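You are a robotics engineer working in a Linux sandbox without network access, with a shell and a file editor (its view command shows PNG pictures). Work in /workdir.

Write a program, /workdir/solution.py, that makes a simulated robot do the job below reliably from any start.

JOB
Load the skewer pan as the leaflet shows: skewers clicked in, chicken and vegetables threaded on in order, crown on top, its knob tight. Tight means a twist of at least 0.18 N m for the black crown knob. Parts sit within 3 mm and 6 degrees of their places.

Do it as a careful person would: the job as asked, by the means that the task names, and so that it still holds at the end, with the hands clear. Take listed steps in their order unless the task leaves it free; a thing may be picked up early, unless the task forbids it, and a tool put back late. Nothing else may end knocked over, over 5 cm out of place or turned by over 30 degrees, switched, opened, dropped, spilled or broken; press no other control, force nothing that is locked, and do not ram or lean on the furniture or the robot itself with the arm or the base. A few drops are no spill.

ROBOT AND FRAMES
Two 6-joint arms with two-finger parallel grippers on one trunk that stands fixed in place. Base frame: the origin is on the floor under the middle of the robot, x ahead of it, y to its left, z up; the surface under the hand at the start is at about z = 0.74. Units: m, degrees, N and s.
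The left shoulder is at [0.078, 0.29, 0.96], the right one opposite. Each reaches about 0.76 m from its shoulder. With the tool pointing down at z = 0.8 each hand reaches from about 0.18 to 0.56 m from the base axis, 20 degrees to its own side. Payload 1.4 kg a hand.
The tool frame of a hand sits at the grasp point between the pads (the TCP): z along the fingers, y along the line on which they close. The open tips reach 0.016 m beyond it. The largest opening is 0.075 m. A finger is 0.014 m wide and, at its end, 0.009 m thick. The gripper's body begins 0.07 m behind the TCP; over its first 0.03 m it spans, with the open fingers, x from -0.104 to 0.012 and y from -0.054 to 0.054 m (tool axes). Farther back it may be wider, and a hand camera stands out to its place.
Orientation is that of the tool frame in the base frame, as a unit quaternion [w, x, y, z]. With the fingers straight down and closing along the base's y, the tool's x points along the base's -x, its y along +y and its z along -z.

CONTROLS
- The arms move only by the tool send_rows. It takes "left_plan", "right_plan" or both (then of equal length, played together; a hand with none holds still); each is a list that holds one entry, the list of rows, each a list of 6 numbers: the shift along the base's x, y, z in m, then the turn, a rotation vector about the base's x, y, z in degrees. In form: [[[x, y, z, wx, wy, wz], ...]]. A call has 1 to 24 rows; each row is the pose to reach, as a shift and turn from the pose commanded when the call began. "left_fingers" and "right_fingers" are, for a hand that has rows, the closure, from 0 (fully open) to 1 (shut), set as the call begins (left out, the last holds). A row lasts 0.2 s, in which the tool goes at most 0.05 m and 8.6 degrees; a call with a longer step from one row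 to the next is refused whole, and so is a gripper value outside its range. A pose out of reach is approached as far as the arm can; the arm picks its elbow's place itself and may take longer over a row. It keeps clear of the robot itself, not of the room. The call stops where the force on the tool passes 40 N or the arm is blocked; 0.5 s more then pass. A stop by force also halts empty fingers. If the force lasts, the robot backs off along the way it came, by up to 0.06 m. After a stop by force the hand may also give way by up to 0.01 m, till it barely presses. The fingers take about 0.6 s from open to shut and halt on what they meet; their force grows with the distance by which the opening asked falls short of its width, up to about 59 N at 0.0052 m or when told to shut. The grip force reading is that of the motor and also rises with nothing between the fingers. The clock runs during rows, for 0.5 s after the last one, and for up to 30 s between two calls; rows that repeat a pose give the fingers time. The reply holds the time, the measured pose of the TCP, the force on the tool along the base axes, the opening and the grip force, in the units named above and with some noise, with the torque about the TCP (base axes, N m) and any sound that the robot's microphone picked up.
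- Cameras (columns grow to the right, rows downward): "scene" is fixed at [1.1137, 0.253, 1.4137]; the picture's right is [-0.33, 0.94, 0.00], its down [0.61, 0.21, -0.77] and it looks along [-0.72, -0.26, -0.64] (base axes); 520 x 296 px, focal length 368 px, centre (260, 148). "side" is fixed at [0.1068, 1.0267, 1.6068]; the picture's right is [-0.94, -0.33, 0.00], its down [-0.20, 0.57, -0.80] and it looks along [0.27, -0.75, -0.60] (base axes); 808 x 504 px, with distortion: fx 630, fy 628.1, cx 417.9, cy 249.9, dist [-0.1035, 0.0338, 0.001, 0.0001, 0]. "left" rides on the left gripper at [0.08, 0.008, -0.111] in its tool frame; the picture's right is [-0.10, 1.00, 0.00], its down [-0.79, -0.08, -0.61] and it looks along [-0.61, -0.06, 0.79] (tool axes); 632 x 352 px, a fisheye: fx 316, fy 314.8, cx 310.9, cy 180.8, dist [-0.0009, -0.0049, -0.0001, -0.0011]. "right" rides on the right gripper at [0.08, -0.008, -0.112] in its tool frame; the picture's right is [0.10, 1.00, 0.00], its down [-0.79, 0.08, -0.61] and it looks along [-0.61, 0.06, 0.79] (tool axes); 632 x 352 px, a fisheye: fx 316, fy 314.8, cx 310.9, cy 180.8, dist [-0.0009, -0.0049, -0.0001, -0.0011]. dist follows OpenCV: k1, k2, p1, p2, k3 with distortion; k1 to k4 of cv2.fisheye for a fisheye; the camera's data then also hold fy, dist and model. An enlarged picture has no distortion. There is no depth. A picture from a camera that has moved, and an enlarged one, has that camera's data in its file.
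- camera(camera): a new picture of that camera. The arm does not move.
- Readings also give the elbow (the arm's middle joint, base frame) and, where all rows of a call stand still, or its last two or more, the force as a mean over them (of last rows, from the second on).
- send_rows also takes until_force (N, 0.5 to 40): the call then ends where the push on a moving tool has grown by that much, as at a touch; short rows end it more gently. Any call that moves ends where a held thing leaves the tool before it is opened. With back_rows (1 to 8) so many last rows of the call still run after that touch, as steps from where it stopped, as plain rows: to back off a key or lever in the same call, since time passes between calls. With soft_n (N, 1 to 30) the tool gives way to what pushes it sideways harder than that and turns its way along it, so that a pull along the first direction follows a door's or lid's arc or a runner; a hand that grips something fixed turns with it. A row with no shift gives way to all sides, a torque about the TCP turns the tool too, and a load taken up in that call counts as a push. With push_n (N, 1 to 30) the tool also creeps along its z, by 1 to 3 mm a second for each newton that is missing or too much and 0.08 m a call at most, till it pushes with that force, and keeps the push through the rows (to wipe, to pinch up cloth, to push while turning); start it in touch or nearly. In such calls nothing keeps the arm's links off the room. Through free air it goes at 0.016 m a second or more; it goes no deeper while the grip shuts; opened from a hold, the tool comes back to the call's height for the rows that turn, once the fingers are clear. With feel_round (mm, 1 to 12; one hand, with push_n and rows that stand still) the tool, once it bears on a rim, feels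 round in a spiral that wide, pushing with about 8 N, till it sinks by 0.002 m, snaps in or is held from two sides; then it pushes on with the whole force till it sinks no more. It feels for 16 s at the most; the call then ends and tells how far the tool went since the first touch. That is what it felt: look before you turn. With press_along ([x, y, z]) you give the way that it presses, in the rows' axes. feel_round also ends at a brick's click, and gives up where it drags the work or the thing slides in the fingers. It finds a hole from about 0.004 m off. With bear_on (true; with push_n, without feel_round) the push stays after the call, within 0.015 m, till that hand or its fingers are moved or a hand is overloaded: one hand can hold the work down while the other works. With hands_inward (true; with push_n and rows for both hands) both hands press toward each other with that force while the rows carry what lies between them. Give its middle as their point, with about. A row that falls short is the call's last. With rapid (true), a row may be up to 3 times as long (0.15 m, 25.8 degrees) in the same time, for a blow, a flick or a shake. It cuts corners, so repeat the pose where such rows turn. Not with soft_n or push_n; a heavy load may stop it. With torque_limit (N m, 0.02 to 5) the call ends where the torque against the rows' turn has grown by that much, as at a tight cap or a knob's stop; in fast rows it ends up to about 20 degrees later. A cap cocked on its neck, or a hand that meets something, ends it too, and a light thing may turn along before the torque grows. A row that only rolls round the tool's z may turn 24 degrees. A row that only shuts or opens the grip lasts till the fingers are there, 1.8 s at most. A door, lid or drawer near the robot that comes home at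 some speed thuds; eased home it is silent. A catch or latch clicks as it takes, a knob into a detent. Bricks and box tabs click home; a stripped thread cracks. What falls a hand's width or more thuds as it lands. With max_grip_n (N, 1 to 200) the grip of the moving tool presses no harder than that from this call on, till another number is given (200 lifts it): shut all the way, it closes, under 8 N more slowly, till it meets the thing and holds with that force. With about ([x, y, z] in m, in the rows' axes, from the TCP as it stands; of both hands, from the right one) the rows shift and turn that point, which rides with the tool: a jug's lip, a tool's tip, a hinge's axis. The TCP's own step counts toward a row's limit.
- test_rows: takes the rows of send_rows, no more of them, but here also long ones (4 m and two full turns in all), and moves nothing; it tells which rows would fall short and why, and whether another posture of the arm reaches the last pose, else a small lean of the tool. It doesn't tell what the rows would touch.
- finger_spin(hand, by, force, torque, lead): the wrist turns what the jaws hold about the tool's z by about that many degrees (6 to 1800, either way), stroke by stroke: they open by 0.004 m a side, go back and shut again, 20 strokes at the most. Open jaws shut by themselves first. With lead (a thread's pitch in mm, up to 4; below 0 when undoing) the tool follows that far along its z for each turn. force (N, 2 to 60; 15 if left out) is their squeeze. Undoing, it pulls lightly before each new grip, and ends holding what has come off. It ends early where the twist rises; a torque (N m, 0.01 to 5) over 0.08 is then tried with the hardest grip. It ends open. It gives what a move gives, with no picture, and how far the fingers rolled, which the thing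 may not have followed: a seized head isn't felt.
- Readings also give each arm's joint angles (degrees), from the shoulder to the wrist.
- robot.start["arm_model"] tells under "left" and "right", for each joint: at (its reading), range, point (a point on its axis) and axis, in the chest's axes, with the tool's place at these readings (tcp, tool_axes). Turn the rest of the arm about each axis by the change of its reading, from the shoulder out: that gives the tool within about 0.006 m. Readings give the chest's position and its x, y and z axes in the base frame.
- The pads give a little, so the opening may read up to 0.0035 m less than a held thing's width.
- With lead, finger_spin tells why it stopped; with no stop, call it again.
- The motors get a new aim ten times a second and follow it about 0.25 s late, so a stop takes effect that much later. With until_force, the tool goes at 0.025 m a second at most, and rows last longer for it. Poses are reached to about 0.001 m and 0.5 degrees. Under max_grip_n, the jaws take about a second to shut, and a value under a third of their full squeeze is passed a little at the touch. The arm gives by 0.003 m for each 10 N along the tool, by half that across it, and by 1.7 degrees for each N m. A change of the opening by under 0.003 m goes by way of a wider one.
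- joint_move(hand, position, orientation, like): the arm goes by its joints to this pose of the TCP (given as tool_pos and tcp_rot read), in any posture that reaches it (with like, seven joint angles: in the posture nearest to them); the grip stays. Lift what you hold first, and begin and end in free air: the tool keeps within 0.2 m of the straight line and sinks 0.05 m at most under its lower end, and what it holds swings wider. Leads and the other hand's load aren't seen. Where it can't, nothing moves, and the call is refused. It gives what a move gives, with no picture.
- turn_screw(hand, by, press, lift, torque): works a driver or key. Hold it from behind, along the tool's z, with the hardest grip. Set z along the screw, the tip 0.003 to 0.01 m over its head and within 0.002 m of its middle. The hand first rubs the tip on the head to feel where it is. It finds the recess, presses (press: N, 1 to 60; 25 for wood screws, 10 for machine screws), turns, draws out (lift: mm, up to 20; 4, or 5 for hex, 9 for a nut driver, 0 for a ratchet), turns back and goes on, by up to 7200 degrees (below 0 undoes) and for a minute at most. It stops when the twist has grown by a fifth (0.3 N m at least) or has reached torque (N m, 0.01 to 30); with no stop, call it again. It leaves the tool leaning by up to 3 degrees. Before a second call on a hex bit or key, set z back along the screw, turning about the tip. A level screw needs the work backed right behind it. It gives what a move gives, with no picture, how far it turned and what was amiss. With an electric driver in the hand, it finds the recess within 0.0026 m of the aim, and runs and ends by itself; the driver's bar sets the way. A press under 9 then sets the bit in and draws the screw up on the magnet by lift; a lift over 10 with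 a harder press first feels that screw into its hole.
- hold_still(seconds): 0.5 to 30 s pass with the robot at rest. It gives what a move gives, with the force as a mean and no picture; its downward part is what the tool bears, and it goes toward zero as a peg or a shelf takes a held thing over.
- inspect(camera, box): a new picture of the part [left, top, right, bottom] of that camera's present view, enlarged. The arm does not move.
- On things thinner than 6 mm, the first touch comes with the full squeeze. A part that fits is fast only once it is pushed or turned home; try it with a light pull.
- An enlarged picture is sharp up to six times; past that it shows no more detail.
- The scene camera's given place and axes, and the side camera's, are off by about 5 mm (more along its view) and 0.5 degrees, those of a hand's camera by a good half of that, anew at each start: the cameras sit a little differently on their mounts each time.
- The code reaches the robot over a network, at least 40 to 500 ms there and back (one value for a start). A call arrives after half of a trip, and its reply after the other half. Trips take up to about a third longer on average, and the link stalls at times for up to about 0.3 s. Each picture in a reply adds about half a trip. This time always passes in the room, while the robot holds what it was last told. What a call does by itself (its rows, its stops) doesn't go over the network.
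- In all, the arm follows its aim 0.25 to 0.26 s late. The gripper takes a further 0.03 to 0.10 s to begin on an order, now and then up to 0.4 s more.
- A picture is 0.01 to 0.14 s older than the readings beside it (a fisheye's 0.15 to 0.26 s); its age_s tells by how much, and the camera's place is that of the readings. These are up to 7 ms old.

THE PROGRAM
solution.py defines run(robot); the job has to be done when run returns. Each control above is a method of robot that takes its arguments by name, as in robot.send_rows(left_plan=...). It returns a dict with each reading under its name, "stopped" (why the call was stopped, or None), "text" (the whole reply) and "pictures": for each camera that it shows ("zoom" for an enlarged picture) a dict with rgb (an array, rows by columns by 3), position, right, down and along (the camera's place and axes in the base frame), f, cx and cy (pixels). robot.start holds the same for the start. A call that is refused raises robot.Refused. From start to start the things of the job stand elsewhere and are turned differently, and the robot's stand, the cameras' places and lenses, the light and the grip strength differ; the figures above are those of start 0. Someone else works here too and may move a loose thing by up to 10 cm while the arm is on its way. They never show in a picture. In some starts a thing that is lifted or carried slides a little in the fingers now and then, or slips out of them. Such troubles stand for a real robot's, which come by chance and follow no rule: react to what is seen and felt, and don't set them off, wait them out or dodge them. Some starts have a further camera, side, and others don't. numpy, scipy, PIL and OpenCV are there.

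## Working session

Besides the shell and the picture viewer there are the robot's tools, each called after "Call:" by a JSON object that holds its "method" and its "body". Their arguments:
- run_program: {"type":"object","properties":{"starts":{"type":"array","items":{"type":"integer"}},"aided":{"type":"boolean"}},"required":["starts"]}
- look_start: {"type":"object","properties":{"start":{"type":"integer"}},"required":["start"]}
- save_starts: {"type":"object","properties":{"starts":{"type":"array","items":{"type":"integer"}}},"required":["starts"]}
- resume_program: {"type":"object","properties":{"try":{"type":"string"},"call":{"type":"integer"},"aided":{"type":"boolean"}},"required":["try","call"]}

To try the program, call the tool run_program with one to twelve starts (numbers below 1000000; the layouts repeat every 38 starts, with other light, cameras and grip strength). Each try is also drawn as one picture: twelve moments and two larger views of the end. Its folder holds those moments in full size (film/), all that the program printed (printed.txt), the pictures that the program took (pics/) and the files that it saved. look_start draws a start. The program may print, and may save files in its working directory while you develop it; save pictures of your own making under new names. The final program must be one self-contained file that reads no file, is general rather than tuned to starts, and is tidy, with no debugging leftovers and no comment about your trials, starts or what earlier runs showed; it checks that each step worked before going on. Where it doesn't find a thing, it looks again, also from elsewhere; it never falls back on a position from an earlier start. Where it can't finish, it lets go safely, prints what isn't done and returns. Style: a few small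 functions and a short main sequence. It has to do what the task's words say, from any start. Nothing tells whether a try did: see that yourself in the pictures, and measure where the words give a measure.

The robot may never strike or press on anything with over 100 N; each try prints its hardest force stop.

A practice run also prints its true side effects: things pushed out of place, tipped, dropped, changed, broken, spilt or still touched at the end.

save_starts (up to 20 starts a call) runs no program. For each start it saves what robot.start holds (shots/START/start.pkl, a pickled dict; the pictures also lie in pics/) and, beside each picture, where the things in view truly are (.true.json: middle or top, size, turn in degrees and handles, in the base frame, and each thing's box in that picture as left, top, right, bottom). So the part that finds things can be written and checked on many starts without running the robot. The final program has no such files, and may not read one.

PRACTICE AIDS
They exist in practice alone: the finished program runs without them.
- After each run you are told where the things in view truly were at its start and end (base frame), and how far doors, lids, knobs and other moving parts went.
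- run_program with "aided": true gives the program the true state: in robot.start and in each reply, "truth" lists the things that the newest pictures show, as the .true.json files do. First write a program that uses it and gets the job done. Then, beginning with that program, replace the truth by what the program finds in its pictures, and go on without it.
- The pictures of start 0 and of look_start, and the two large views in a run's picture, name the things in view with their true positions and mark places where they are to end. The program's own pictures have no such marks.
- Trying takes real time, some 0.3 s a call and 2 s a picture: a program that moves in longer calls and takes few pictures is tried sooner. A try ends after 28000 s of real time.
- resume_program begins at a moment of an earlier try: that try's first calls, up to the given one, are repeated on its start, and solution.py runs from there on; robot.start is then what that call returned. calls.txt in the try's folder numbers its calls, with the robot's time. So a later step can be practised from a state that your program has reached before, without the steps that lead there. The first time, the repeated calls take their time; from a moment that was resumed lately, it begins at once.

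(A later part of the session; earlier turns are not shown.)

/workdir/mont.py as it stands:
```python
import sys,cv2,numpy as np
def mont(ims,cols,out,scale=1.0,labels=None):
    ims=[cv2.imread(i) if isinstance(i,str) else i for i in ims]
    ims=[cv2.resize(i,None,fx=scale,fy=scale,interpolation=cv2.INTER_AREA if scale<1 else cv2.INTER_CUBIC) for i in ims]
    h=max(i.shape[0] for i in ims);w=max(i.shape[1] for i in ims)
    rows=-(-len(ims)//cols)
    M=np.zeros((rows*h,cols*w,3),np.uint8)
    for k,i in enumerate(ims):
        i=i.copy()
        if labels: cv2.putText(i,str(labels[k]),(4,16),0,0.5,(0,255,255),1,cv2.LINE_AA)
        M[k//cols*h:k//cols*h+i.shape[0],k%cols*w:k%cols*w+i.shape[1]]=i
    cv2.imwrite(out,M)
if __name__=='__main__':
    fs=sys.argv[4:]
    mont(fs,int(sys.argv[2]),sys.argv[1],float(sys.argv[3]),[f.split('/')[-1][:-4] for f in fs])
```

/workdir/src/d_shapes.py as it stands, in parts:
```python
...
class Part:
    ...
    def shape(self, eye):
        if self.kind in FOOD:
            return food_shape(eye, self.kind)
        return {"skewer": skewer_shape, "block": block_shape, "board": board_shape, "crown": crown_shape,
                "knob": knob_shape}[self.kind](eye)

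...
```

```bash
cd /workdir && grep -vE 'DRIFT|peaks|tint' runs/043_start80/log.txt | cut -c1-210 | tail -n +1 | head -150
```

```text
  [1] spot 0.60 [ 467.4 -165.2  728.1] [ 1.5 -3.3 12.6]
  [2] spot 0.54 [ 460.9 -171.9  731.5] [ 2.1 -0.0 16.4]
  [3] pan 0.51 [ 459.1 -172.2  732.7] [ 2.1  0.2 17.6]
  [4] pan 0.43 [ 459.5 -183.7  740.1] [ 0.1 -0.4 17.3]
  [5] pan 0.46 [ 450.7 -179.9  739.0] [-0.2  0.3 19.1]
  [6] pan 0.50 [ 456.5 -180.6  741.6] [ 0.1 -0.2 19.7]
  votes [0.5 0.1 2.4] t 32.2 p [ 329.3 -204.3  997.0] F [6.4, -0.3, 3.2] gap 0.0752 []
  [7] crown 0.63 [ 237.9 -312.4  741.3] [-0.3 -0.3 27.1]
  [8] knob 0.27 [ 689.3 -115.4  738.9] [ 0.0 -0.0 29.1]
  [9] knob 0.17 [ 799.6 -127.6  739.6] [-0.1  0.0 45.7]
  [10] block 0.89 [ 219.4 -157.8  746.3] [ -1.4  -0.4 170.3]
  [11] block 0.72 [ 217.3 -151.2  740.7] [  0.6  -0.9 170.2]
  [12] block 0.63 [ 213.4 -174.3  740.6] [  0.6  -0.4 170.4]
  [13] block 0.47 [ 226.1 -104.7  742.4] [  0.2  -0.2 170.4]
  [14] block 0.20 [230.2 -84.6 740.4] [ -0.2   0.0 168.6]
  [15] block 0.16 [ 233.2 -131.8  737.1] [  0.4  -0.0 168.2]
  [16] squash 0.96 [531.7  -1.1 746.0] [ 2.1 -3.1  0.0]
  [17] face 0.70 [532.3  -0.4 747.0] [ 3.8 -4.4 -0.0]
  [18] carrot 0.68 [338.3 106.9 746.4] [3.0 0.6 0.0]
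  [19] face 0.36 [337.5 108.1 747.4] [2.5 0.5 0.0]
  [20] squash 0.86 [188.7 -24.9 744.9] [-0.4 -3.3 -0.3]
  [21] face 0.87 [187.6 -24.7 746.0] [ 0.8 -0.8 -0.3]
  [22] crown 0.69 [ 229.5 -312.0  741.6] [ 0.6 -1.2 27.0]
  [23] crown 0.13 [223.3 -58.6 740.0] [-0.4 -0.4 49.3]
  [24] knob 0.62 [437.5 -28.8 738.3] [-0.0 -0.3  4.9]
  [25] knob 0.29 [ 685.9 -101.9  740.8] [ 0.1  0.1 16.1]
  [26] skewer 0.80 [ 226.0 -115.0  774.8] [ 1.2 -0.6  0.0]
  [27] skewer 0.81 [ 218.4 -159.6  775.1] [ 1.0 -0.1  0.0]
  [28] skewer 0.89 [ 211.0 -203.9  775.2] [ 0.6 -0.0  0.0]
  [29] squash 0.98 [272.9 -34.4 744.9] [ 2.1 -1.7 -0.0]
  [30] face 0.71 [272.5 -34.0 745.4] [ 3.3 -1.1 -0.0]
  [31] carrot 0.98 [367.0 -30.5 746.1] [ 0.5 -1.6 -0.3]
  [32] face 0.53 [367.2 -29.8 746.9] [ 2.6 -2.0 -0.4]
  [33] crown 0.64 [ 232.9 -314.6  747.2] [ 0.6 -0.1 27.2]
  [34] crown 0.11 [ 540.6 -248.2  736.9] [ -0.1   0.4 121.1]
  [35] knob 0.46 [445.1 -25.8 739.9] [ 0.2 -0.2 -1.2]
  [36] chicken 0.38 [776.9 -74.0 743.1] [  2.6 -26.1   2.2]
  [37] face 0.31 [775.4 -76.0 742.0] [  6.9 -30.2   1.3]
  [38] board 0.51 [302.5 -86.9 741.0] [ 0.3  0.0 87.9]
  [39] crown 0.19 [699.7 -77.2 741.9] [  0.4  -0.1 102.2]
  [40] crown 0.08 [388.1 -78.3 739.6] [ 0.1  0.0 35.1]
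  [41] knob 0.68 [432.4 -28.8 741.0] [ 0.0 -0.1  5.9]
  [42] knob 0.25 [ 788.6 -212.9  739.1] [ 0.0 -0.1 45.4]
  [43] pan 0.48 [ 451.3 -178.8  731.0] [   2.2    1.9 -102.2]
  [44] pan 0.41 [ 452.5 -183.7  739.9] [  0.2  -0.2 -99.8]
  [45] pan 0.43 [ 454.2 -182.0  739.9] [ -0.0   0.1 -99.0]
  [46] pan 0.48 [ 455.4 -180.7  740.2] [ -0.0   0.0 -98.8]
  [47] carrot 0.88 [534.5  90.5 746.9] [-4.9 -1.3  0.0]
  [48] face 0.73 [534.8  90.0 747.4] [-3.5 -1.4 -0.0]
  [49] courgette 0.88 [504.5 161.7 744.7] [ 0.9 -0.1 -0.0]
  [50] face 0.79 [504.7 160.7 745.7] [-1.2 -0.6  0.0]
  [51] chicken 0.69 [279.3 363.5 744.6] [-0.7  3.0 -0.0]
  [52] face 0.99 [278.9 363.3 744.8] [-0.2  0.8 -0.0]
  [53] chicken 0.62 [195.2 355.6 745.1] [0.4 2.9 0.0]
  [54] face 0.77 [194.8 355.3 745.3] [0.5 0.4 0.0]
  [55] board 0.29 [323.2 371.6 740.4] [0.2 0.3 3.1]
  [56] knob 0.23 [225.8 429.1 741.5] [ 0.1 -0.3 46.8]
  [57] knob 0.25 [514.0 427.8 740.3] [-0.1 -0.0 44.4]
  [58] chicken 0.70 [209.9  75.7 745.1] [-4.3  3.6 -0.4]
  [59] face 0.73 [209.1  76.0 745.5] [-4.1  1.9 -0.4]
  [60] carrot 0.77 [327.7  97.3 746.8] [-1.3  9.1 -0.0]
  [61] face 0.40 [327.7  97.2 747.0] [-1.5  9.0 -0.0]
  [62] courgette 0.74 [205.3 238.5 742.5] [ -1.4 -18.2  -0.0]
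  [63] face 0.60 [205.2 238.5 742.6] [ -2.3 -21.0   0.1]
  [64] chicken 0.34 [683.3  82.4 744.4] [-22.8   1.2   0.0]
  [65] face 0.00 [683.3  82.4 744.4] [-22.8   1.2   0.0]
  [66] board 0.90 [331.4 172.5 746.0] [  0.7   0.4 178.8]
  [67] board 0.42 [330.7 134.6 744.9] [ 0.2  0.5 -0.9]
  [68] crown 0.11 [601.1  71.3 737.8] [ 0.1  0.5 67.2]
  [69] crown 0.15 [389.6 -92.4 740.7] [-0.1 -0.1 31.9]
  [70] knob 0.63 [431.6 -31.4 742.6] [-0.1  0.0  5.9]
  [71] courgette 0.94 [403.9 297.9 744.5] [3.2 1.8 0.0]
  [72] face 0.41 [404.6 298.1 745.0] [ 3.7  2.5 -0.0]
  [73] board 0.94 [325.4 170.7 746.3] [-0.4 -0.0 -1.3]
  [74] board 0.63 [295.9 208.5 736.5] [ 0.6  0.7 88.8]
  [75] crown 0.08 [211.8 320.3 740.9] [ 0.1  0.1 52.0]
  [76] knob 0.70 [426.2 -36.7 744.6] [-0.2  0.5  5.6]
  [77] carrot 0.39 [799.2  62.2 746.9] [-44.6   3.2   0.6]
  [78] face 0.28 [798.7  60.5 746.7] [-40.6   2.7   0.5]
  [79] carrot 0.34 [749.4  29.6 744.9] [-2.4 16.1  1.2]
  [80] face 0.23 [748.9  29.7 744.5] [-2.4 17.2  1.2]
  [81] carrot 0.32 [750.0 142.5 744.2] [ 7.7  3.9 -0.0]
  [82] face 0.21 [749.9 142.5 744.1] [ 7.5  4.2 -0.0]
  [83] chicken 0.40 [663.2  83.8 744.3] [-25.8   6.7  -3.9]
  [84] face 0.00 [663.2  83.8 744.3] [-25.8   6.7  -3.9]
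  [85] carrot 0.46 [726.4 130.3 741.5] [ 18.0 -51.6  -8.4]
  [86] face 0.20 [726.1 130.0 741.3] [ 18.2 -51.6  -8.5]
  [87] crown 0.15 [713.9  85.6 740.1] [ 0.1  0.2 84.7]
  [88] crown 0.13 [594.5 116.0 738.4] [  0.8  -0.1 112.8]
PARTS 19 ['bloc 0.89 t0 [ 219.0 -158.0]', 'squa 0.83 t5 16', 'squa 0.87 t1 15', 'crow 0.69 t1 18', 'skew 0.80 t1 10', 'skew 0.81 t0 9', 'skew 0.89 t0 36', 'squa 0.84 t3 15', 'carr 0.76 t3 15', 'carr 0.81 t3 8',
STEP skewer 2 101.6
plan skewer 12.5 [(10, 120)]
  [89] skewer 0.98 [ 226.6 -123.2  774.5] [ 0.9 -0.1 -0.0]
  grasp t 189.0 err [ 16.9 -35.9 105.2] [-0.1  0.4 -0.6] F [6.6, 1.7, 3.2] gap 0.0306 []
  [90] skewer 0.94 [ 223.0 -124.5  776.1] [ 1.0 -0.0 -0.0]
  grasp t 193.8 err [ 3.0  0.1 10.2] [ 0.1 -0.0 -0.1] F [1.9, -1.3, 4.0] gap 0.0306 []
  [91] skewer 0.93 [ 222.9 -124.6  776.4] [ 0.9 -0.1 -0.0]
  grasp t 196.7 err [ 0.8 -0.3 11.0] [ 0.0 -0.0  0.1] F [2.2, -2.5, 3.2] gap 0.0306 []
  [92] skewer 0.97 [ 222.5 -125.0  776.7] [ 1.0 -0.1 -0.0]
  grasp t 198.6 err [-0.1  0.1 -1.0] [-0.0  0.1 -0.1] F [1.6, -1.8, 4.6] gap 0.0306 []
  lifted t 202.1 p [ 221.6 -129.3  891.2] F [0.8, -1.2, -5.6] gap 0.004 []
plan deliver [(9, 15)]
  [93] skewer 0.70 [ 516.1 -193.3  824.7] [   0.6   -0.4 -104.8]
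  [94] pan 0.30 [ 452.1 -175.6  738.1] [  -0.2    0.2 -100.1]
TROUBLE Looking again, as the pan is not where it was
  [95] spot 0.55 [ 458.8 -181.7  737.0] [   1.3   -0.8 -100.2]
  [96] pan 0.48 [ 457.0 -181.9  739.3] [   0.1   -0.3 -100.2]
  [97] pan 0.59 [ 453.4 -180.8  738.2] [   0.2    0.2 -100.3]
  [98] pan 0.51 [ 453.8 -180.5  739.6] [  -0.1   -0.0 -100.0]
  [99] pan 0.46 [ 454.4 -180.8  740.7] [  0.2  -0.1 -99.9]
  votes [2.0 0.2 0.1] t 231.2 p [ 315.0 -217.4  998.7] F [7.3, -0.3, 3.1] gap 0.0045 []
STEP skewer 2 231.2
plan deliver [(8, 15)]
  [100] skewer 0.66 [ 512.4 -191.2  822.6] [   0.7   -0.3 -104.7]
  [101] pan 0.31 [ 451.1 -175.8  739.1] [ -0.3   0.3 -99.4]
TROUBLE Looking again, as the pan is not where it was
  [102] spot 0.56 [ 456.0 -179.7  737.1] [   0.0   -0.1 -104.9]
  [103] pan 0.53 [ 455.5 -180.1  738.7] [ -0.3  -0.2 -99.4]
  [104] pan 0.59 [ 453.4 -180.7  739.5] [   0.1    0.0 -100.1]
  [105] pan 0.50 [ 451.9 -180.5  739.8] [  -0.2    0.0 -100.0]
  [106] pan 0.49 [ 454.9 -180.5  741.1] [   0.3   -0.2 -100.1]
  votes [2.2 0.2 0.1] t 257.0 p [ 314.0 -216.7  999.7] F [7.1, -0.9, 4.6] gap 0.0045 []
STEP skewer 2 257.0
plan deliver [(8, 15)]
  [107] skewer 0.73 [ 512.4 -192.5  822.2] [   0.9   -0.3 -104.9]
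  [108] pan 0.25 [ 451.2 -174.7  739.9] [ -0.2   0.1 -99.9]
TROUBLE Looking again, as the pan is not where it was
  [109] spot 0.56 [ 455.4 -179.5  738.1] [  0.2  -0.5 -95.2]
  [110] pan 0.51 [ 454.9 -179.7  739.8] [ -0.1  -0.3 -99.8]
  [111] pan 0.56 [ 451.6 -178.4  739.5] [ -0.1   0.3 -99.3]
  [112] pan 0.50 [ 451.8 -179.3  740.1] [ -0.2   0.1 -99.4]
  [113] pan 0.53 [ 454.0 -178.5  741.1] [  0.3  -0.1 -99.5]
  votes [2.2 0.2 0.1] t 283.4 p [ 313.5 -215.6 1000.1] F [5.9, 0.8, 3.9] gap 0.0045 []
STEP skewer 2 283.4
plan deliver [(7, -30)]
  [114] skewer 0.69 [ 511.5 -190.5  820.0] [  -0.7   -0.9 -150.0]
  [115] pan 0.39 [ 452.3 -174.4  740.1] [  0.3  -0.2 -99.2]
  [116] skewer 0.84 [ 513.2 -186.5  803.8] [  -0.2   -0.1 -150.0]
  [117] pan 0.33 [ 451.5 -175.2  740.3] [  0.2   0.0 -98.1]
  [118] skewer 0.67 [ 512.9 -186.7  804.1] [   0.0   -0.4 -150.0]
  [119] pan 0.41 [ 450.7 -175.7  740.5] [  0.0  -0.1 -98.2]
  hold t 291.5 off [ 0.9 -2.2 15.0] tilt [-0.0  0.3] in hand [13.0  1.6 78.3] F [0.8, -0.4, 3.4] gap 0.0045
  [120] skewer 0.79 [ 509.3 -183.8  795.5] [  -0.8    0.3 -149.7]
  [121] pan 0.33 [ 449.8 -176.4  739.9] [ -0.0   0.2 -98.2]
  hold t 295.4 off [-1.9  1.6  7.2] tilt [0.6 0.0] in hand [13.1  2.0 77.9] F [0.6, -0.3, 3.7] gap 0.0045
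  [122] skewer 0.85 [ 509.7 -183.0  795.3] [  -0.4    0.6 -149.8]
  [123] pan 0.40 [ 450.3 -176.0  740.4] [  0.1  -0.0 -98.1]
  hold t 298.8 off [-1.9  1.7  6.3] tilt [ 0.5 -0.3] in hand [13.4  2.0 77.6] F [1.2, -0.2, 3.5] gap 0.0045
  [124] skewer 0.93 [ 509.8 -183.1  796.7] [  -0.4    0.6 -149.7]
  [125] pan 0.39 [ 450.6 -176.2  740.4] [  0.1  -0.1 -98.1]
```

```bash
cd /workdir && cat src/h_move.py
```

```text
# ---------------------------------------------------------------- handling

HANDOVER = np.array([0.33, 0.02, TABLE])
SQUEEZE = {"skewer": 200, "knob": 30}


def raised(arm, pos, rot, height):
    """Joint angles high above a pose, clear of the robot and leaning more if the reach requires it."""
    out = (pos - arm.base) * FLAT
    pos = at_height(arm.base + unit(out) * max(length(out), 0.25), max(height, pos[2]))
    for more in range(0, 70, 4):
        lean = turn(np.cross(unit(out), UP) * np.radians(more))
        q = arm.solve(pos - unit(out) * 0.0004 * more, lean @ rot, arm.middle, margin=3.0, bend=33)
        if q is not None:
            return q
    raise Trouble("the %s arm does not reach over %s" % (arm.side, np.round(pos, 2)))


def travel(arm, pos, rot):
    """Go to a pose over the top of everything on the table."""
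    height = 1.0 if arm.held and arm.held.kind == "skewer" else 0.97
    end = arm.solve(pos, rot, arm.middle, margin=0.0)
    if end is None:
        raise Trouble("the %s arm does not reach %s" % (arm.side, np.round(pos, 2)))
    arm.swing(raised(arm, *arm.pose(), height), raised(arm, pos, rot, height), end)


def park(arm):
    outward = np.sign(arm.base[1]) * (50 if arm.side == "left" else 20)
    pos = arm.base + 0.28 * towards(outward) + UP
    if length(arm.pose()[0] - pos) > 0.03:
        travel(arm, pos, attitude(outward, 0))


def carry(job, arm, pos, rot):
    """Bring the held part to a pose, low over the table for as far as that way is clear."""
    (start, axes), path, radius = arm.pose(), [arm.links()], max(radius for _, radius in arm.held.columns())
    foot = start + axes @ arm.held.middle() - UP * arm.held.extent(axes)
    way, swing, lift = (pos - start) * FLAT, turn_of(rot @ axes.T), UP * (TABLE + 0.055 - foot[2])
    columns = job.columns() + [0, 0, 0, 0.02]
    count = int(max(length(way) / 0.035, np.degrees(length(swing)) / 6.5)) + 1
    for share in np.arange(1, count + 1) / count if abs(lift[2]) < 0.03 and arm.held.kind != "skewer" else []:
        pose = start + way * share + lift, turn(swing * share) @ axes
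        room = room_at(foot + way * share, columns[columns[:, 2] > TABLE + 0.043]) - radius
        if min(room, clearance(*pose, arm.gap, columns)) < 0.01 or (q := arm.solve(*pose, path[-1])) is None:
            break
        path.append(q)
    if len(path) > 1:
        arm.follow(eased(path))
    if len(path) > count:
        arm.go(pos, rot)
    else:
        travel(arm, pos, rot)


def grasp(job, arm, part, rot):
    """Look at a part, bring the fingers round it and close them; a way that fails is kept in mind."""
    def miss(shift, tilt, least=0.35):
        """See the part anew, unless the beam hides it; how far the hand is from where it should take it."""
        view = arm.look(part.pos + UP * 0.018, 0.07 if part.kind == "crown" else 0.045 + shift)
        hidden = lean_of(rot) < 0 and not view.shows(part.pos + UP * 0.018)
        if not hidden and not (measure(view, part, shift, tilt) and part.support > least):
            raise Trouble("the %s is not where it was" % part.kind)
        if part.kind in FOOD and shift > 0.005 and -1 < lean_of(rot) < 32 and not looks_like(view, part, arm.grey):
            raise Trouble("the %s is something else" % part.kind)
        trace_arm(arm, "grasp", grasp_point(part, rot), rot)
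        return arm.pose()[0] - grasp_point(part, rot)

    park(job.left if arm is job.right else job.right)
    arm.opening = opening_for(part, rot)
    job.botched.append((part.pos, rot))
    travel(arm, *approach(arm, part, rot)[0])
    miss(0.007, 6 if part.kind in FOOD else 2, 0.45)
    arm.go(*approach(arm, part, rot)[1])
    for _ in range(3):
        arm.lower(grasp_point(part, rot) + way_out(rot) * 0.01, rot)
        left = miss(0.003, 2)
        if length(left - way_out(rot) * left[2]) < 0.0025:
            break
    for deeper in 0.001, 0.005:
        arm.go(grasp_point(part, rot) - way_out(rot) * deeper, rot, step=0.005, free=False)
        if (left := miss(0.002, 2))[2] < 0.003:
            break
    if length(left) > 0.009:
        raise Trouble("the fingers do not get round the %s" % part.kind)
    arm.grip(0, max_grip_n=SQUEEZE.get(part.kind, 45))
    if not grips(arm, part):
        arm.grip(opening_for(part))
        raise Trouble("the fingers have missed the %s" % part.kind)
    pos, axes = arm.pose()
    aside = (grasp_point(part, axes) - pos) @ axes * [0, 1, 0]
    arm.held = Part(part.kind, (part.pos - pos) @ axes - aside, axes.T @ part.rot)
    arm.held.support = 0.7


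def take(job, arm, part, rot):
    """Grasp a part, lift it and make sure that it has come along."""
    grasp(job, arm, part, rot)
    job.parts.remove(part)
    arm.go(arm.pose()[0] + (UP if part.kind == "skewer" else way_out(rot)) * 0.035, rot, step=0.012)
    trace_arm(arm, "lifted")
    if not grips(arm, part):
        raise Trouble("the %s has not come along" % part.kind)
    job.botched.pop()


def grips(arm, part):
    """Whether the opening is that of fingers which hold the part."""
    return max(2 * part.size()[0] - 0.009, 0.002) < arm.gap < 2 * part.size()[0] + 0.006


def holding(arm, pos, rot):
    """The pose of the tool that gives the held part this position with the tool turned so."""
    return pos - rot @ arm.held.pos, rot


def upright(job, arm, rot):
    """The nearest attitude in which the held part stands upright, the crown with its eyelets over the skewers."""
    axis = rot @ arm.held.rot[:, 2]
    rot = turn(unit(np.cross(axis, UP)) * np.arccos(min(axis[2], 1))) @ rot
    twist = bearing(job.pan()[1][:, 0]) - bearing(rot @ arm.held.rot[:, 0])
    return spin((twist + 60) % 120 - 60) @ rot if arm.held.kind == "crown" else rot


def offset(arm, seat):
    pos, rot = arm.pose()
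    return pos + rot @ arm.held.pos - seat


def check(job, arm, close=True):
    """See the held part and the pan in one picture; tells whether the pan was seen."""
    view = arm.look(offset(arm, -UP * 0.005), 0.07 if arm.held.kind == "crown" else 0.05) if close else arm.look()
    measure_held(arm, view)
    return sight_pan(job, arm, view, 0.0003 if close else 0.002)


def line_up(job, spot, rot, tolerance):
    """Bring the held part to hover just over spot(); returns the attitude in which it is upright there."""
    arm = job.right
    for height in [0.014] + [0.008] * 5:
        if length(turn_of(upright(job, arm, rot) @ rot.T)) > np.radians(15):
            raise Trouble("the %s has turned in the fingers" % arm.held.kind)
        rot = upright(job, arm, rot)
        arm.lower(*holding(arm, spot() + UP * height, rot))
        if not check(job, arm) and not check(job, arm, close=False):
            raise Trouble("the pan is not where it was")
        trace_hold(arm, spot())
        if height < 0.01 and length(offset(arm, spot()) * FLAT) < tolerance:
            break
    return rot


def slip_on(job, seat, rot, entry, depth, tolerance, home=lambda rot: True):
    """Line the held part up over seat() and lower it; it meets its counterpart at entry, and is in after depth.

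    home(rot) then makes it fast and tells whether that worked. Returns the attitude of the tool.
    """
    arm = job.right
    carry(job, arm, *holding(arm, seat() + UP * (entry + 0.034), rot))
    if not check(job, arm, close=False):
        raise Trouble("the pan is not where it was")
    for aside in np.outer([0, 1, -1, 0, 2, -2], unit(rot[:, 0] * FLAT) * tolerance):
        rot = line_up(job, lambda: seat() + aside + UP * entry, rot, tolerance)
        arm.go(*holding(arm, seat() + aside + UP * (entry - 1.5 * depth - 0.007), rot), step=0.0042, free=False)
        check(job, arm)
        trace_hold(arm, seat() + UP * entry)
        if offset(arm, seat())[2] < entry - depth and length(offset(arm, seat()) * FLAT) < 0.004 and home(rot):
            return rot
        if arm.held.kind == "knob" and stuck(arm):
            return rot
        arm.go(arm.pose()[0] + UP * (entry + 0.015 - offset(arm, seat())[2]), rot, step=0.008, free=False)
    raise Trouble("the %s does not go on" % arm.held.kind)


def stuck(arm):
    """Whether the held part stays down when it is pulled lightly."""
    pos, rot = arm.pose()
    arm.follow(arm.straight(pos + UP * 0.009, rot, 0.004), free=False)
    trace_arm(arm, "pulled", pos, rot)
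    return arm.pose()[0][2] < pos[2] + 0.004


def press(arm, pos, rot, force):
    arm.follow(arm.straight(pos, rot)[-1:] * 2, push=force, free=False)


def clutch(job, rot, leg):
    """Take hold of the pan or of a skewer in it, at the first pose of a leg."""
    if rot is None:
        raise Trouble("there is no way to take hold in the pan")
    trace_plan("clutch", [rot])
    park(job.left)
    arm = job.right
    arm.opening, hold = PINCH, leg(rot)[0][0][0] - job.pan()[0]
    travel(arm, job.pan()[0] + hold + UP * 0.08, rot)
    for height, doubt in (0.055, 0.002), (0, 0.0005):
        if not sight_pan(job, arm, arm.look(), doubt):
            raise Trouble("the pan is not where it was")
        arm.lower(job.pan()[0] + hold + UP * height, rot)
        trace_arm(arm, "clutch", job.pan()[0] + hold + UP * height, rot)
    if length(arm.pose()[0] - job.pan()[0] - hold) > 0.008:
        raise Trouble("the fingers are in the way of something")
    arm.grip(0, max_grip_n=200)


def let_go(arm):
    """Ease off and open the fingers where they are."""
    arm.follow([arm.links()], free=False)
    arm.grip(min(arm.gap + 0.022, OPENING))
    arm.held = None


def rise(arm, height):
    """Go straight up, as far towards that height as the arm reaches."""
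    pos, rot = arm.pose()
    for z in np.arange(height, pos[2], -0.01):
        if arm.solve(at_height(pos, z), rot, margin=0.0) is not None:
            return arm.go(at_height(pos, z), rot, step=0.025)


def set_down(job, arm, spot, rot):
    """Put the held part down on a spot; if it is tilted, it tips flat as the fingers open."""
    held = arm.held
    pos = spot + UP * held.extent(rot) - rot @ held.middle()
    carry(job, arm, pos + UP * 0.04, rot)
    arm.lower(pos + way_out(rot) * 0.01, rot)
    arm.go(pos - UP * 0.002, rot, step=0.005, free=False)
    part = Part(held.kind, at_height(offset(arm, ORIGIN), spot[2]), spin(bearing(arm.pose()[1] @ held.rot[:, 0])))
    let_go(arm)
    job.parts.append(part)
    rise(arm, TABLE + 0.08)


def put_aside(job, arm, spots=()):
    """Lay the held part flat on one of these spots, or else on any free one."""
    spots = list(spots) + free_spots(job, arm.held, HANDOVER) + free_spots(job, arm.held, arm.pose()[0] * FLAT)
    for spot, tilt in product(spots, (7, 20, 38)):
        leans = [lean for lean in LEANS if arm.held.tilt(attitude(0, lean)) < tilt]
        _, rot = plan(arm, (spot, putting(job, arm.held, spot, TABLE + 0.08)), leans=leans)
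        if rot is not None:
            trace_plan("put " + str(spot * 1000), [rot])
            return set_down(job, arm, spot, rot)
    raise Trouble("there is no room to put the %s down" % arm.held.kind)


def shift_part(job, parts, spots):
    """Carry whichever of the parts either hand takes best to one of spots(part); tells whether that could be done."""
    for _, rot, arm, part in sorted([(*best_take(job, part), part) for part in parts], key=lambda option: -option[0]):
        if rot is not None and (goals := spots(part)):
            trace_plan("pass " + arm.side, [rot])
            take(job, arm, part, rot)
            put_aside(job, arm, goals)
            return True
    return False


def uncover(job, part):
    """Move away a small neighbour that keeps the hands from a part; tells whether that could be done."""
    near = sorted(job.without(part).loose("knob", *FOOD), key=lambda other: length(other.pos - part.pos))[:4]
    for count, other in enumerate(near if best_take(job, part)[1] is None else [], 1):
        if best_take(job.without(*near[:count]), part)[1] is not None:
            return shift_part(job, [other], lambda _: free_spots(job, other, HANDOVER, np.array([[*part.pos, 0.15]])))
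    return False
```

```bash
cd /workdir && grep -vE 'DRIFT|peaks|tint' runs/043_start80/log.txt | cut -c1-210 | sed -n 151,260p
```

```text
  hold t 302.1 off [-2.1  1.9  7.6] tilt [ 0.5 -0.3] in hand [13.6  2.0 77.2] F [1.4, 0.6, 3.8] gap 0.0045
  [126] skewer 0.98 [ 510.1 -186.0  801.8] [  -0.8    0.1 -149.9]
  [127] pan 0.40 [ 449.4 -176.0  739.5] [ -0.1   0.1 -98.0]
  hold t 305.5 off [-0.8 -1.3 13.9] tilt [0.5 0.1] in hand [13.7  1.9 76.8] F [6.5, 0.5, 8.4] gap 0.0045
  [128] skewer 0.95 [ 509.4 -186.7  802.4] [  -1.0    0.1 -149.7]
  [129] pan 0.39 [ 450.1 -175.5  740.5] [  0.1  -0.0 -98.0]
  hold t 308.7 off [-2.0 -2.5 13.3] tilt [0.8 0.1] in hand [13.9  1.8 76.4] F [9.9, 1.2, 10.9] gap 0.0045
  [130] skewer 0.94 [ 509.1 -187.6  799.8] [  -0.3    0.1 -149.7]
  [131] pan 0.42 [ 449.2 -176.0  739.4] [ -0.1   0.1 -98.0]
  hold t 311.8 off [-1.6 -2.9 12.0] tilt [ 0.1 -0.0] in hand [14.4  1.5 76.3] F [6.1, -0.4, 17.0] gap 0.0045
  [132] skewer 0.99 [ 503.9 -185.4  802.3] [  -1.9    0.6 -149.9]
  [133] pan 0.42 [ 449.8 -176.4  740.4] [  0.1  -0.0 -98.0]
  hold t 316.0 off [-6.1 -1.1 13.2] tilt [ 1.5 -0.1] in hand [15.2  1.8 76.2] F [9.4, 0.7, 9.2] gap 0.0045
  [134] skewer 0.96 [ 504.8 -185.6  802.1] [  -1.4    0.7 -149.8]
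  [135] pan 0.36 [ 450.1 -175.9  740.2] [  0.1  -0.0 -98.0]
  hold t 319.4 off [-5.5 -1.6 13.3] tilt [ 1.2 -0.2] in hand [15.4  1.7 75.9] F [9.2, 0.3, 11.3] gap 0.0045
  [136] skewer 0.97 [ 506.9 -183.3  791.4] [  -0.7    0.4 -149.8]
  [137] pan 0.37 [ 449.1 -177.5  739.7] [ -0.2  -0.0 -97.9]
  hold t 322.7 off [-2.6  2.0  3.2] tilt [ 0.4 -0.2] in hand [15.6  1.9 75.6] F [1.3, -0.7, 3.0] gap 0.0045
  [138] skewer 0.97 [ 507.7 -182.1  796.8] [  -0.4    0.5 -149.7]
  [139] pan 0.43 [ 449.7 -175.9  740.1] [  0.0   0.0 -97.9]
  hold t 326.1 off [-2.3  1.8  8.1] tilt [ 0.4 -0.2] in hand [15.8  2.0 75.2] F [-0.6, -0.1, 4.0] gap 0.0045
  [140] skewer 0.97 [ 510.3 -185.6  802.6] [  -0.5    0.0 -149.8]
  [141] pan 0.38 [ 449.5 -176.1  740.1] [  0.0   0.0 -98.0]
  hold t 329.3 off [ 0.6 -1.6 14.1] tilt [0.3 0.1] in hand [15.9  1.8 74.9] F [6.5, 1.1, 9.9] gap 0.0045
  [142] skewer 0.97 [ 508.4 -185.4  801.9] [  -0.8    0.1 -149.9]
  [143] pan 0.29 [ 449.0 -176.0  739.8] [ -0.0   0.0 -97.9]
  [144] skewer 0.78 [ 508.1 -185.8  802.2] [  -0.6   -0.7 -149.9]
  [145] pan 0.33 [ 449.1 -176.2  740.0] [ -0.0  -0.0 -97.5]
  hold t 332.7 off [-1.3 -2.2 13.8] tilt [0.3 0.6] in hand [16.1  1.2 74.4] F [7.6, 0.7, 11.6] gap 0.0045
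  [146] skewer 0.32 [ 516.8 -188.9  799.3] [   2.6   -2.3 -150.1]
  [147] skewer 0.26 [ 538.2 -199.8  802.6] [  29.3  -26.3 -146.6]
  [148] skewer 0.31 [ 530.3 -195.9  799.5] [  18.7  -17.3 -148.7]
  [149] skewer 0.47 [ 514.6 -188.2  792.2] [   9.0   -8.7 -149.8]
  [150] skewer 0.73 [ 511.3 -186.3  796.2] [  -2.0    1.5 -150.1]
  [151] skewer 0.95 [ 508.1 -184.8  801.4] [  -6.6    5.5 -149.8]
  [152] skewer 0.96 [ 506.2 -183.9  804.5] [  -9.5    8.1 -149.6]
  [153] skewer 0.50 [ 501.5 -181.5  810.1] [ -21.9   18.8 -147.9]
  [154] pan 0.41 [ 447.7 -175.5  739.2] [ -0.2   0.1 -97.3]
  hold t 336.8 off [-3.3 -0.5 17.2] tilt [ 8.1 -3.9] in hand [27.2  0.7 67.0] F [4.0, -1.0, 16.8] gap 0.0046
  [155] skewer 0.61 [ 504.7 -181.3  801.0] [   1.0    0.1 -149.9]
  [156] skewer 0.34 [ 526.7 -192.0  799.7] [  24.7  -20.2 -147.9]
  [157] skewer 0.49 [ 512.5 -185.0  792.4] [  16.7  -13.8 -149.0]
  [158] skewer 0.58 [ 509.1 -183.2  795.3] [   5.9   -3.9 -149.9]
  [159] skewer 0.94 [ 503.8 -180.6  801.2] [  -3.5    4.7 -149.8]
  [160] skewer 0.94 [ 501.4 -179.5  804.3] [  -6.0    6.9 -149.5]
  [161] skewer 0.62 [ 496.6 -177.4  810.4] [ -11.5   11.3 -149.0]
  [162] skewer 0.38 [ 483.7 -170.4  811.8] [ -24.9   24.2 -146.4]
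  [163] pan 0.33 [ 451.2 -176.3  741.2] [  0.4  -0.2 -97.5]
  hold t 342.3 off [-11.9   5.5  13.9] tilt [ 5.9 -3.6] in hand [35.5  1.3 64.2] F [2.0, 0.4, 8.2] gap 0.0045
  [164] skewer 0.61 [ 512.1 -188.3  795.7] [   2.1   -2.7 -150.0]
  [165] skewer 0.34 [ 535.2 -200.6  794.1] [  24.7  -23.8 -147.2]
  [166] skewer 0.38 [ 521.4 -193.2  787.4] [  18.2  -17.5 -148.6]
  [167] skewer 0.42 [ 516.9 -190.9  791.0] [   8.9   -9.1 -149.7]
  [168] skewer 0.81 [ 510.7 -187.6  795.8] [  -4.0    2.6 -150.0]
  [169] skewer 0.86 [ 507.1 -185.8  799.7] [  -7.0    5.1 -149.9]
  [170] skewer 0.75 [ 502.8 -183.6  804.3] [ -10.5    8.0 -149.7]
  [171] skewer 0.29 [ 494.3 -179.1  812.2] [ -21.3   17.9 -148.1]
  [172] pan 0.34 [ 447.7 -176.2  739.8] [ -0.1   0.1 -97.0]
  hold t 346.3 off [-3.2 -1.4 11.5] tilt [ 5.9 -2.3] in hand [44.1  1.0 59.3] F [2.9, 0.8, 8.8] gap 0.0045
  [173] skewer 0.63 [ 506.5 -185.4  795.8] [  -0.5    0.4 -149.5]
  [174] skewer 0.33 [ 530.3 -197.3  795.6] [  23.9  -21.5 -147.3]
  [175] skewer 0.40 [ 517.5 -190.7  788.1] [  15.9  -13.8 -148.7]
  [176] skewer 0.56 [ 512.5 -188.3  790.5] [   3.8   -3.5 -149.5]
  [177] skewer 0.92 [ 504.7 -184.4  796.8] [  -4.4    3.9 -149.4]
  [178] skewer 0.92 [ 501.8 -183.0  799.4] [  -6.2    5.5 -149.2]
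  [179] skewer 0.47 [ 495.0 -179.9  805.2] [ -12.2   10.4 -148.7]
  [180] skewer 0.35 [ 479.5 -173.1  802.4] [ -25.9   21.6 -146.5]
  [181] pan 0.32 [ 448.9 -176.2  740.6] [  0.1  -0.0 -96.9]
  [182] skewer 0.88 [ 506.1 -182.5  789.0] [  -3.5    3.8 -149.5]
  [183] pan 0.41 [ 448.5 -176.3  740.1] [  0.0  -0.0 -96.9]
  hold t 352.8 off [-5.0  1.9  0.4] tilt [ 3.3 -2.0] in hand [48.9  1.3 57.6] F [1.3, -0.4, 3.3] gap 0.0045
  [184] skewer 0.95 [ 505.6 -181.7  787.9] [  -1.5    1.7 -149.2]
  [185] pan 0.42 [ 449.4 -176.5  740.2] [  0.0  -0.0 -97.0]
  hold t 355.8 off [-6.3  3.0 -1.0] tilt [ 1.5 -0.9] in hand [48.8  1.7 57.3] F [1.1, -0.1, 3.9] gap 0.0045
  [186] skewer 0.90 [ 509.5 -184.9  796.2] [  -1.4    0.3 -149.6]
  [187] pan 0.39 [ 449.0 -176.6  739.9] [ -0.0  -0.0 -97.0]
  hold t 359.0 off [-2.1 -0.2  7.7] tilt [1.1 0.0] in hand [49.8  1.3 57.2] F [0.3, -0.6, 7.2] gap 0.0045
  [188] skewer 0.89 [ 509.3 -183.6  793.9] [  -1.4    1.3 -149.4]
  [189] pan 0.26 [ 448.6 -176.4  739.8] [ -0.1   0.0 -97.0]
  [190] skewer 0.83 [ 508.9 -183.7  794.0] [  -1.2    1.0 -149.4]
  [191] pan 0.43 [ 449.5 -177.0  740.3] [  0.0  -0.0 -97.0]
  hold t 363.9 off [-3.1  1.5  5.1] tilt [ 1.1 -0.5] in hand [50.8  1.2 56.7] F [0.5, -0.3, 6.0] gap 0.0045
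  [192] skewer 0.66 [ 511.2 -184.2  779.1] [  -1.4    1.5 -149.1]
  [193] skewer 0.32 [ 534.6 -196.0  777.8] [  23.4  -21.0 -146.8]
  [194] skewer 0.47 [ 523.5 -190.1  772.0] [  15.3  -13.1 -148.2]
  [195] skewer 0.55 [ 517.4 -187.2  774.5] [   2.2   -1.8 -149.1]
  [196] skewer 0.84 [ 509.0 -183.0  780.5] [  -4.3    4.1 -149.0]
  [197] skewer 0.93 [ 504.8 -181.0  783.8] [  -6.4    5.9 -148.8]
  [198] skewer 0.61 [ 499.2 -178.5  788.0] [ -10.4    9.3 -148.5]
  [199] skewer 0.33 [ 486.1 -171.8  786.7] [ -25.3   22.6 -146.1]
  [200] pan 0.43 [ 449.0 -176.4  739.6] [ -0.1   0.1 -97.0]
  hold t 368.8 off [-5.8  2.9 -4.2] tilt [ 5.7 -3.0] in hand [55.0  1.5 48.7] F [-1.5, 3.5, 11.2] gap 0.0045
  [201] skewer 0.91 [ 509.6 -184.4  799.7] [   1.1   -1.0 -149.2]
  [202] pan 0.50 [ 449.5 -177.5  740.3] [ -0.0  -0.0 -97.1]
  hold t 374.9 off [-1.2  0.7 10.8] tilt [-0.9  0.5] in hand [53.9  1.6 48.8] F [-8.9, -2.2, 1.8] gap 0.0045
  [203] skewer 0.95 [ 510.9 -183.8  797.2] [   0.4   -0.6 -149.2]
  [204] pan 0.48 [ 449.5 -176.7  740.3] [  0.0  -0.0 -96.9]
  hold t 378.4 off [-0.0  0.3  8.3] tilt [-0.4  0.4] in hand [53.9  1.5 49.2] F [-8.8, -1.9, 2.2] gap 0.0045
  [205] skewer 0.46 [ 530.1 -190.5  791.0] [   4.7   -3.2 -150.5]
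  [206] skewer 0.25 [ 554.1 -203.5  793.7] [  28.7  -25.3 -147.3]
  [207] skewer 0.34 [ 542.9 -197.4  785.9] [  22.3  -19.4 -148.6]
  [208] skewer 0.43 [ 535.6 -193.5  784.9] [  10.9   -9.2 -150.2]
  [209] skewer 0.52 [ 527.9 -188.7  785.4] [   3.8   -1.1 -150.5]
  [210] skewer 0.91 [ 519.1 -184.7  791.7] [  -9.0    9.5 -150.0]
  [211] skewer 0.93 [ 515.6 -183.0  793.9] [ -10.3   10.8 -149.7]
  [212] skewer 0.63 [ 507.3 -178.9  799.0] [ -13.4   13.0 -149.3]
  [213] pan 0.22 [ 449.2 -175.6  739.3] [ -0.0   0.1 -96.8]
  hold t 384.2 off [4.7 1.3 5.4] tilt [ 9.3 -5.7] in hand [63.9  0.7 35.2] F [-0.8, -0.4, 10.8] gap 0.0045
  [214] skewer 0.99 [ 510.5 -174.6  812.0] [   1.4   -0.5 -148.5]
```

```bash
cd /workdir && cat src/e_find.py; cat tm.py
```

```text
# ---------------------------------------------------------------- measuring

def sight_pan(job, arm, view, doubt=0.0005):
    """Correct the arm's calibration and the pan's place by a view; tells whether the pan was seen where expected."""
    q = arm.links() - arm.state[:6] - arm.skew

    def place(x):
        pos, axes = arm.camera(x[:18], q + x[18:])
        rot = view.axes @ axes.T
        return view.pos + rot @ (np.r_[x[15:17], TABLE] - pos), rot @ spin(x[17])

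    cov = np.diag(np.square([0] * 15 + [doubt, doubt, 400 * doubt] + [0.1] * 6))
    cov[:18, :18] += arm.cov
    x, cov, support = fit(view, job.pan_shape, place, np.r_[arm.state, np.zeros(6)], cov)
    trace("pan", view, job.pan_shape, *place(x), support)
    if support > 0.33:
        arm.state, arm.skew, arm.cov = x[:18], x[18:], cov[:18, :18]
        view.pos, view.axes = arm.camera(arm.state, q + x[18:])
    return support > 0.33


def locate(view, shape, pos, rot, spread, detail=0.00025):
    """Position, axes and support of a shape near a guess; spread gives the doubt in m and in degrees."""
    def place(x):
        return pos + x[:3], turn(np.radians(x[3:])) @ rot

    x, _, support = fit(view, shape, place, np.zeros(6), np.diag(np.square(spread)), detail)
    return (*place(x), support)


def measure(view, part, shift, tilt):
    """Bring a part's pose up to date, given how far it may be off in m and in degrees; tells whether it was seen."""
    spread = [shift, shift, min(shift, 0.005), tilt, tilt, 0.01]
    if part.kind in FOOD:
        tilts = [np.eye(3)] + [turn(0.4 * towards(angle)) for angle in range(0, 360, 60) if tilt > 10]
        fits = [locate(view, part.shape, part.pos, rot @ part.rot, spread, 0.0008) for rot in tilts]
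        pos, rot, support = max(fits, key=lambda found: found[2] - 0.05 * (found is not fits[0]))
        trace(part.kind, view, part.shape, pos, rot, support)
        if not edge_on((view.pos - pos) @ rot):
            close = locate(view, lambda eye: face_shape(eye, part.kind), pos, rot, [0.0012] * 3 + [3, 3, 0.01])
            trace("face", view, lambda eye: face_shape(eye, part.kind), *close)
            pos, rot, support = *(close[:2] if close[2] > 0.4 else (pos, rot)), (support + close[2]) / 2
    else:
        spread[5] = 0.01 if part.kind == "skewer" else 3 + tilt
        pos, rot, support = locate(view, part.shape, part.pos, part.rot, spread)
        trace(part.kind, view, part.shape, pos, rot, support)
    if support > 0.35:
        part.pos, part.rot, part.support = pos, rot, support
    return support > 0.35


def measure_held(arm, view):
    """Measure how the part sits in the fingers, in which it may have slid or turned, and leave it out of the view."""
    (pos, rot), held = arm.pose(), arm.held
    part, pads = Part(held.kind, pos + rot @ held.pos, rot @ held.rot), pos + PADS * rot[:, 2]
    if not measure(view, part, 0.0015, 2) or part.support < 0.75 * held.support:
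        axes = [rot[:, 1]] + [part.rot[:, 2]] * (held.kind in ("crown", "knob"))
        angles = np.arange(-84, 85, 12) if held.kind in FOOD else np.arange(-24, 25, 8)
        turns = [turn(axis * angle) for axis in axes for angle in np.radians(angles)]
        guesses = [Part(held.kind, pads + change @ (part.pos - pads), change @ part.rot) for change in turns]
        part = max([part] + [guess for guess in guesses if measure(view, guess, 0.004, 4)], key=lambda guess: guess.support)
    if part.support < 0.45:
        raise Trouble("the %s is not seen in the fingers" % held.kind)
    held.pos, held.rot = (part.pos - pos) @ rot, rot.T @ part.rot
    held.support = max(held.support, part.support)
    hide_held(arm, view)


def hide_held(arm, view):
    (pos, rot), held = arm.pose(), arm.held
    radius, height = held.size()
    bodies = [(radius, [UP * -SPIGOT * (held.kind == "skewer"), UP * height])]
    bodies += [(0.011, [ORIGIN, UP * COLLAR])] * (held.kind == "skewer")
    bodies += [(0.009, [ORIGIN, eyelet + UP * 0.004]) for eyelet in SOCKETS if held.kind == "crown"]
    for radius, ends in bodies:
        corners = np.vstack([ring(end, radius + 0.001, 12)[:, 0] for end in ends])
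        view.hide((corners @ held.rot.T + held.pos) @ rot.T + pos)


def viewpoint(arm, point, rot, height, above=14):
    """The pose at that height from which the camera sees the point that many degrees above its picture's middle."""
    lens, sight = rot @ arm.mount[0], rot @ turn([0, np.radians(above - 37.6), 0]) @ UP
    return at_height(point - lens + sight * (height + lens[2] - point[2]) / min(sight[2], -0.3), height), rot
# tm.py run_start cols size n1 n2 ... : montage of numbered overlays, each cut to a square of that size
import sys,glob,cv2
from mont import mont
run,cols,size=sys.argv[1],int(sys.argv[2]),int(sys.argv[3]);ims=[]
for a in sys.argv[4:]:
    r,n=(a.split(':') if ':' in a else (run,a))
    im=cv2.imread(glob.glob('/workdir/runs/%s/t%03d_*.jpg'%(r,int(n)))[0]);h,w=im.shape[:2]
    ims.append(cv2.resize(im[:,(w-h)//2:(w+h)//2],(size,size),interpolation=cv2.INTER_AREA))
mont(ims,cols,'/workdir/pics/m.png')
```

```bash
cd /workdir && python - <<'E'
import cv2,glob
from mont import mont
ims=[cv2.resize(cv2.imread(glob.glob('runs/043_start80/t%03d_*.jpg'%n)[0]),None,fx=1,fy=1) for n in (94,99,115,125)]
ims=[cv2.resize(i,(int(i.shape[1]*480/i.shape[0]),480)) for i in ims]
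ims=[cv2.copyMakeBorder(i,0,0,0,max(0,862-i.shape[1]),0)[:, :862] for i in ims]
mont(ims,2,'pics/m.png')
E
```

```text
(no output)
```

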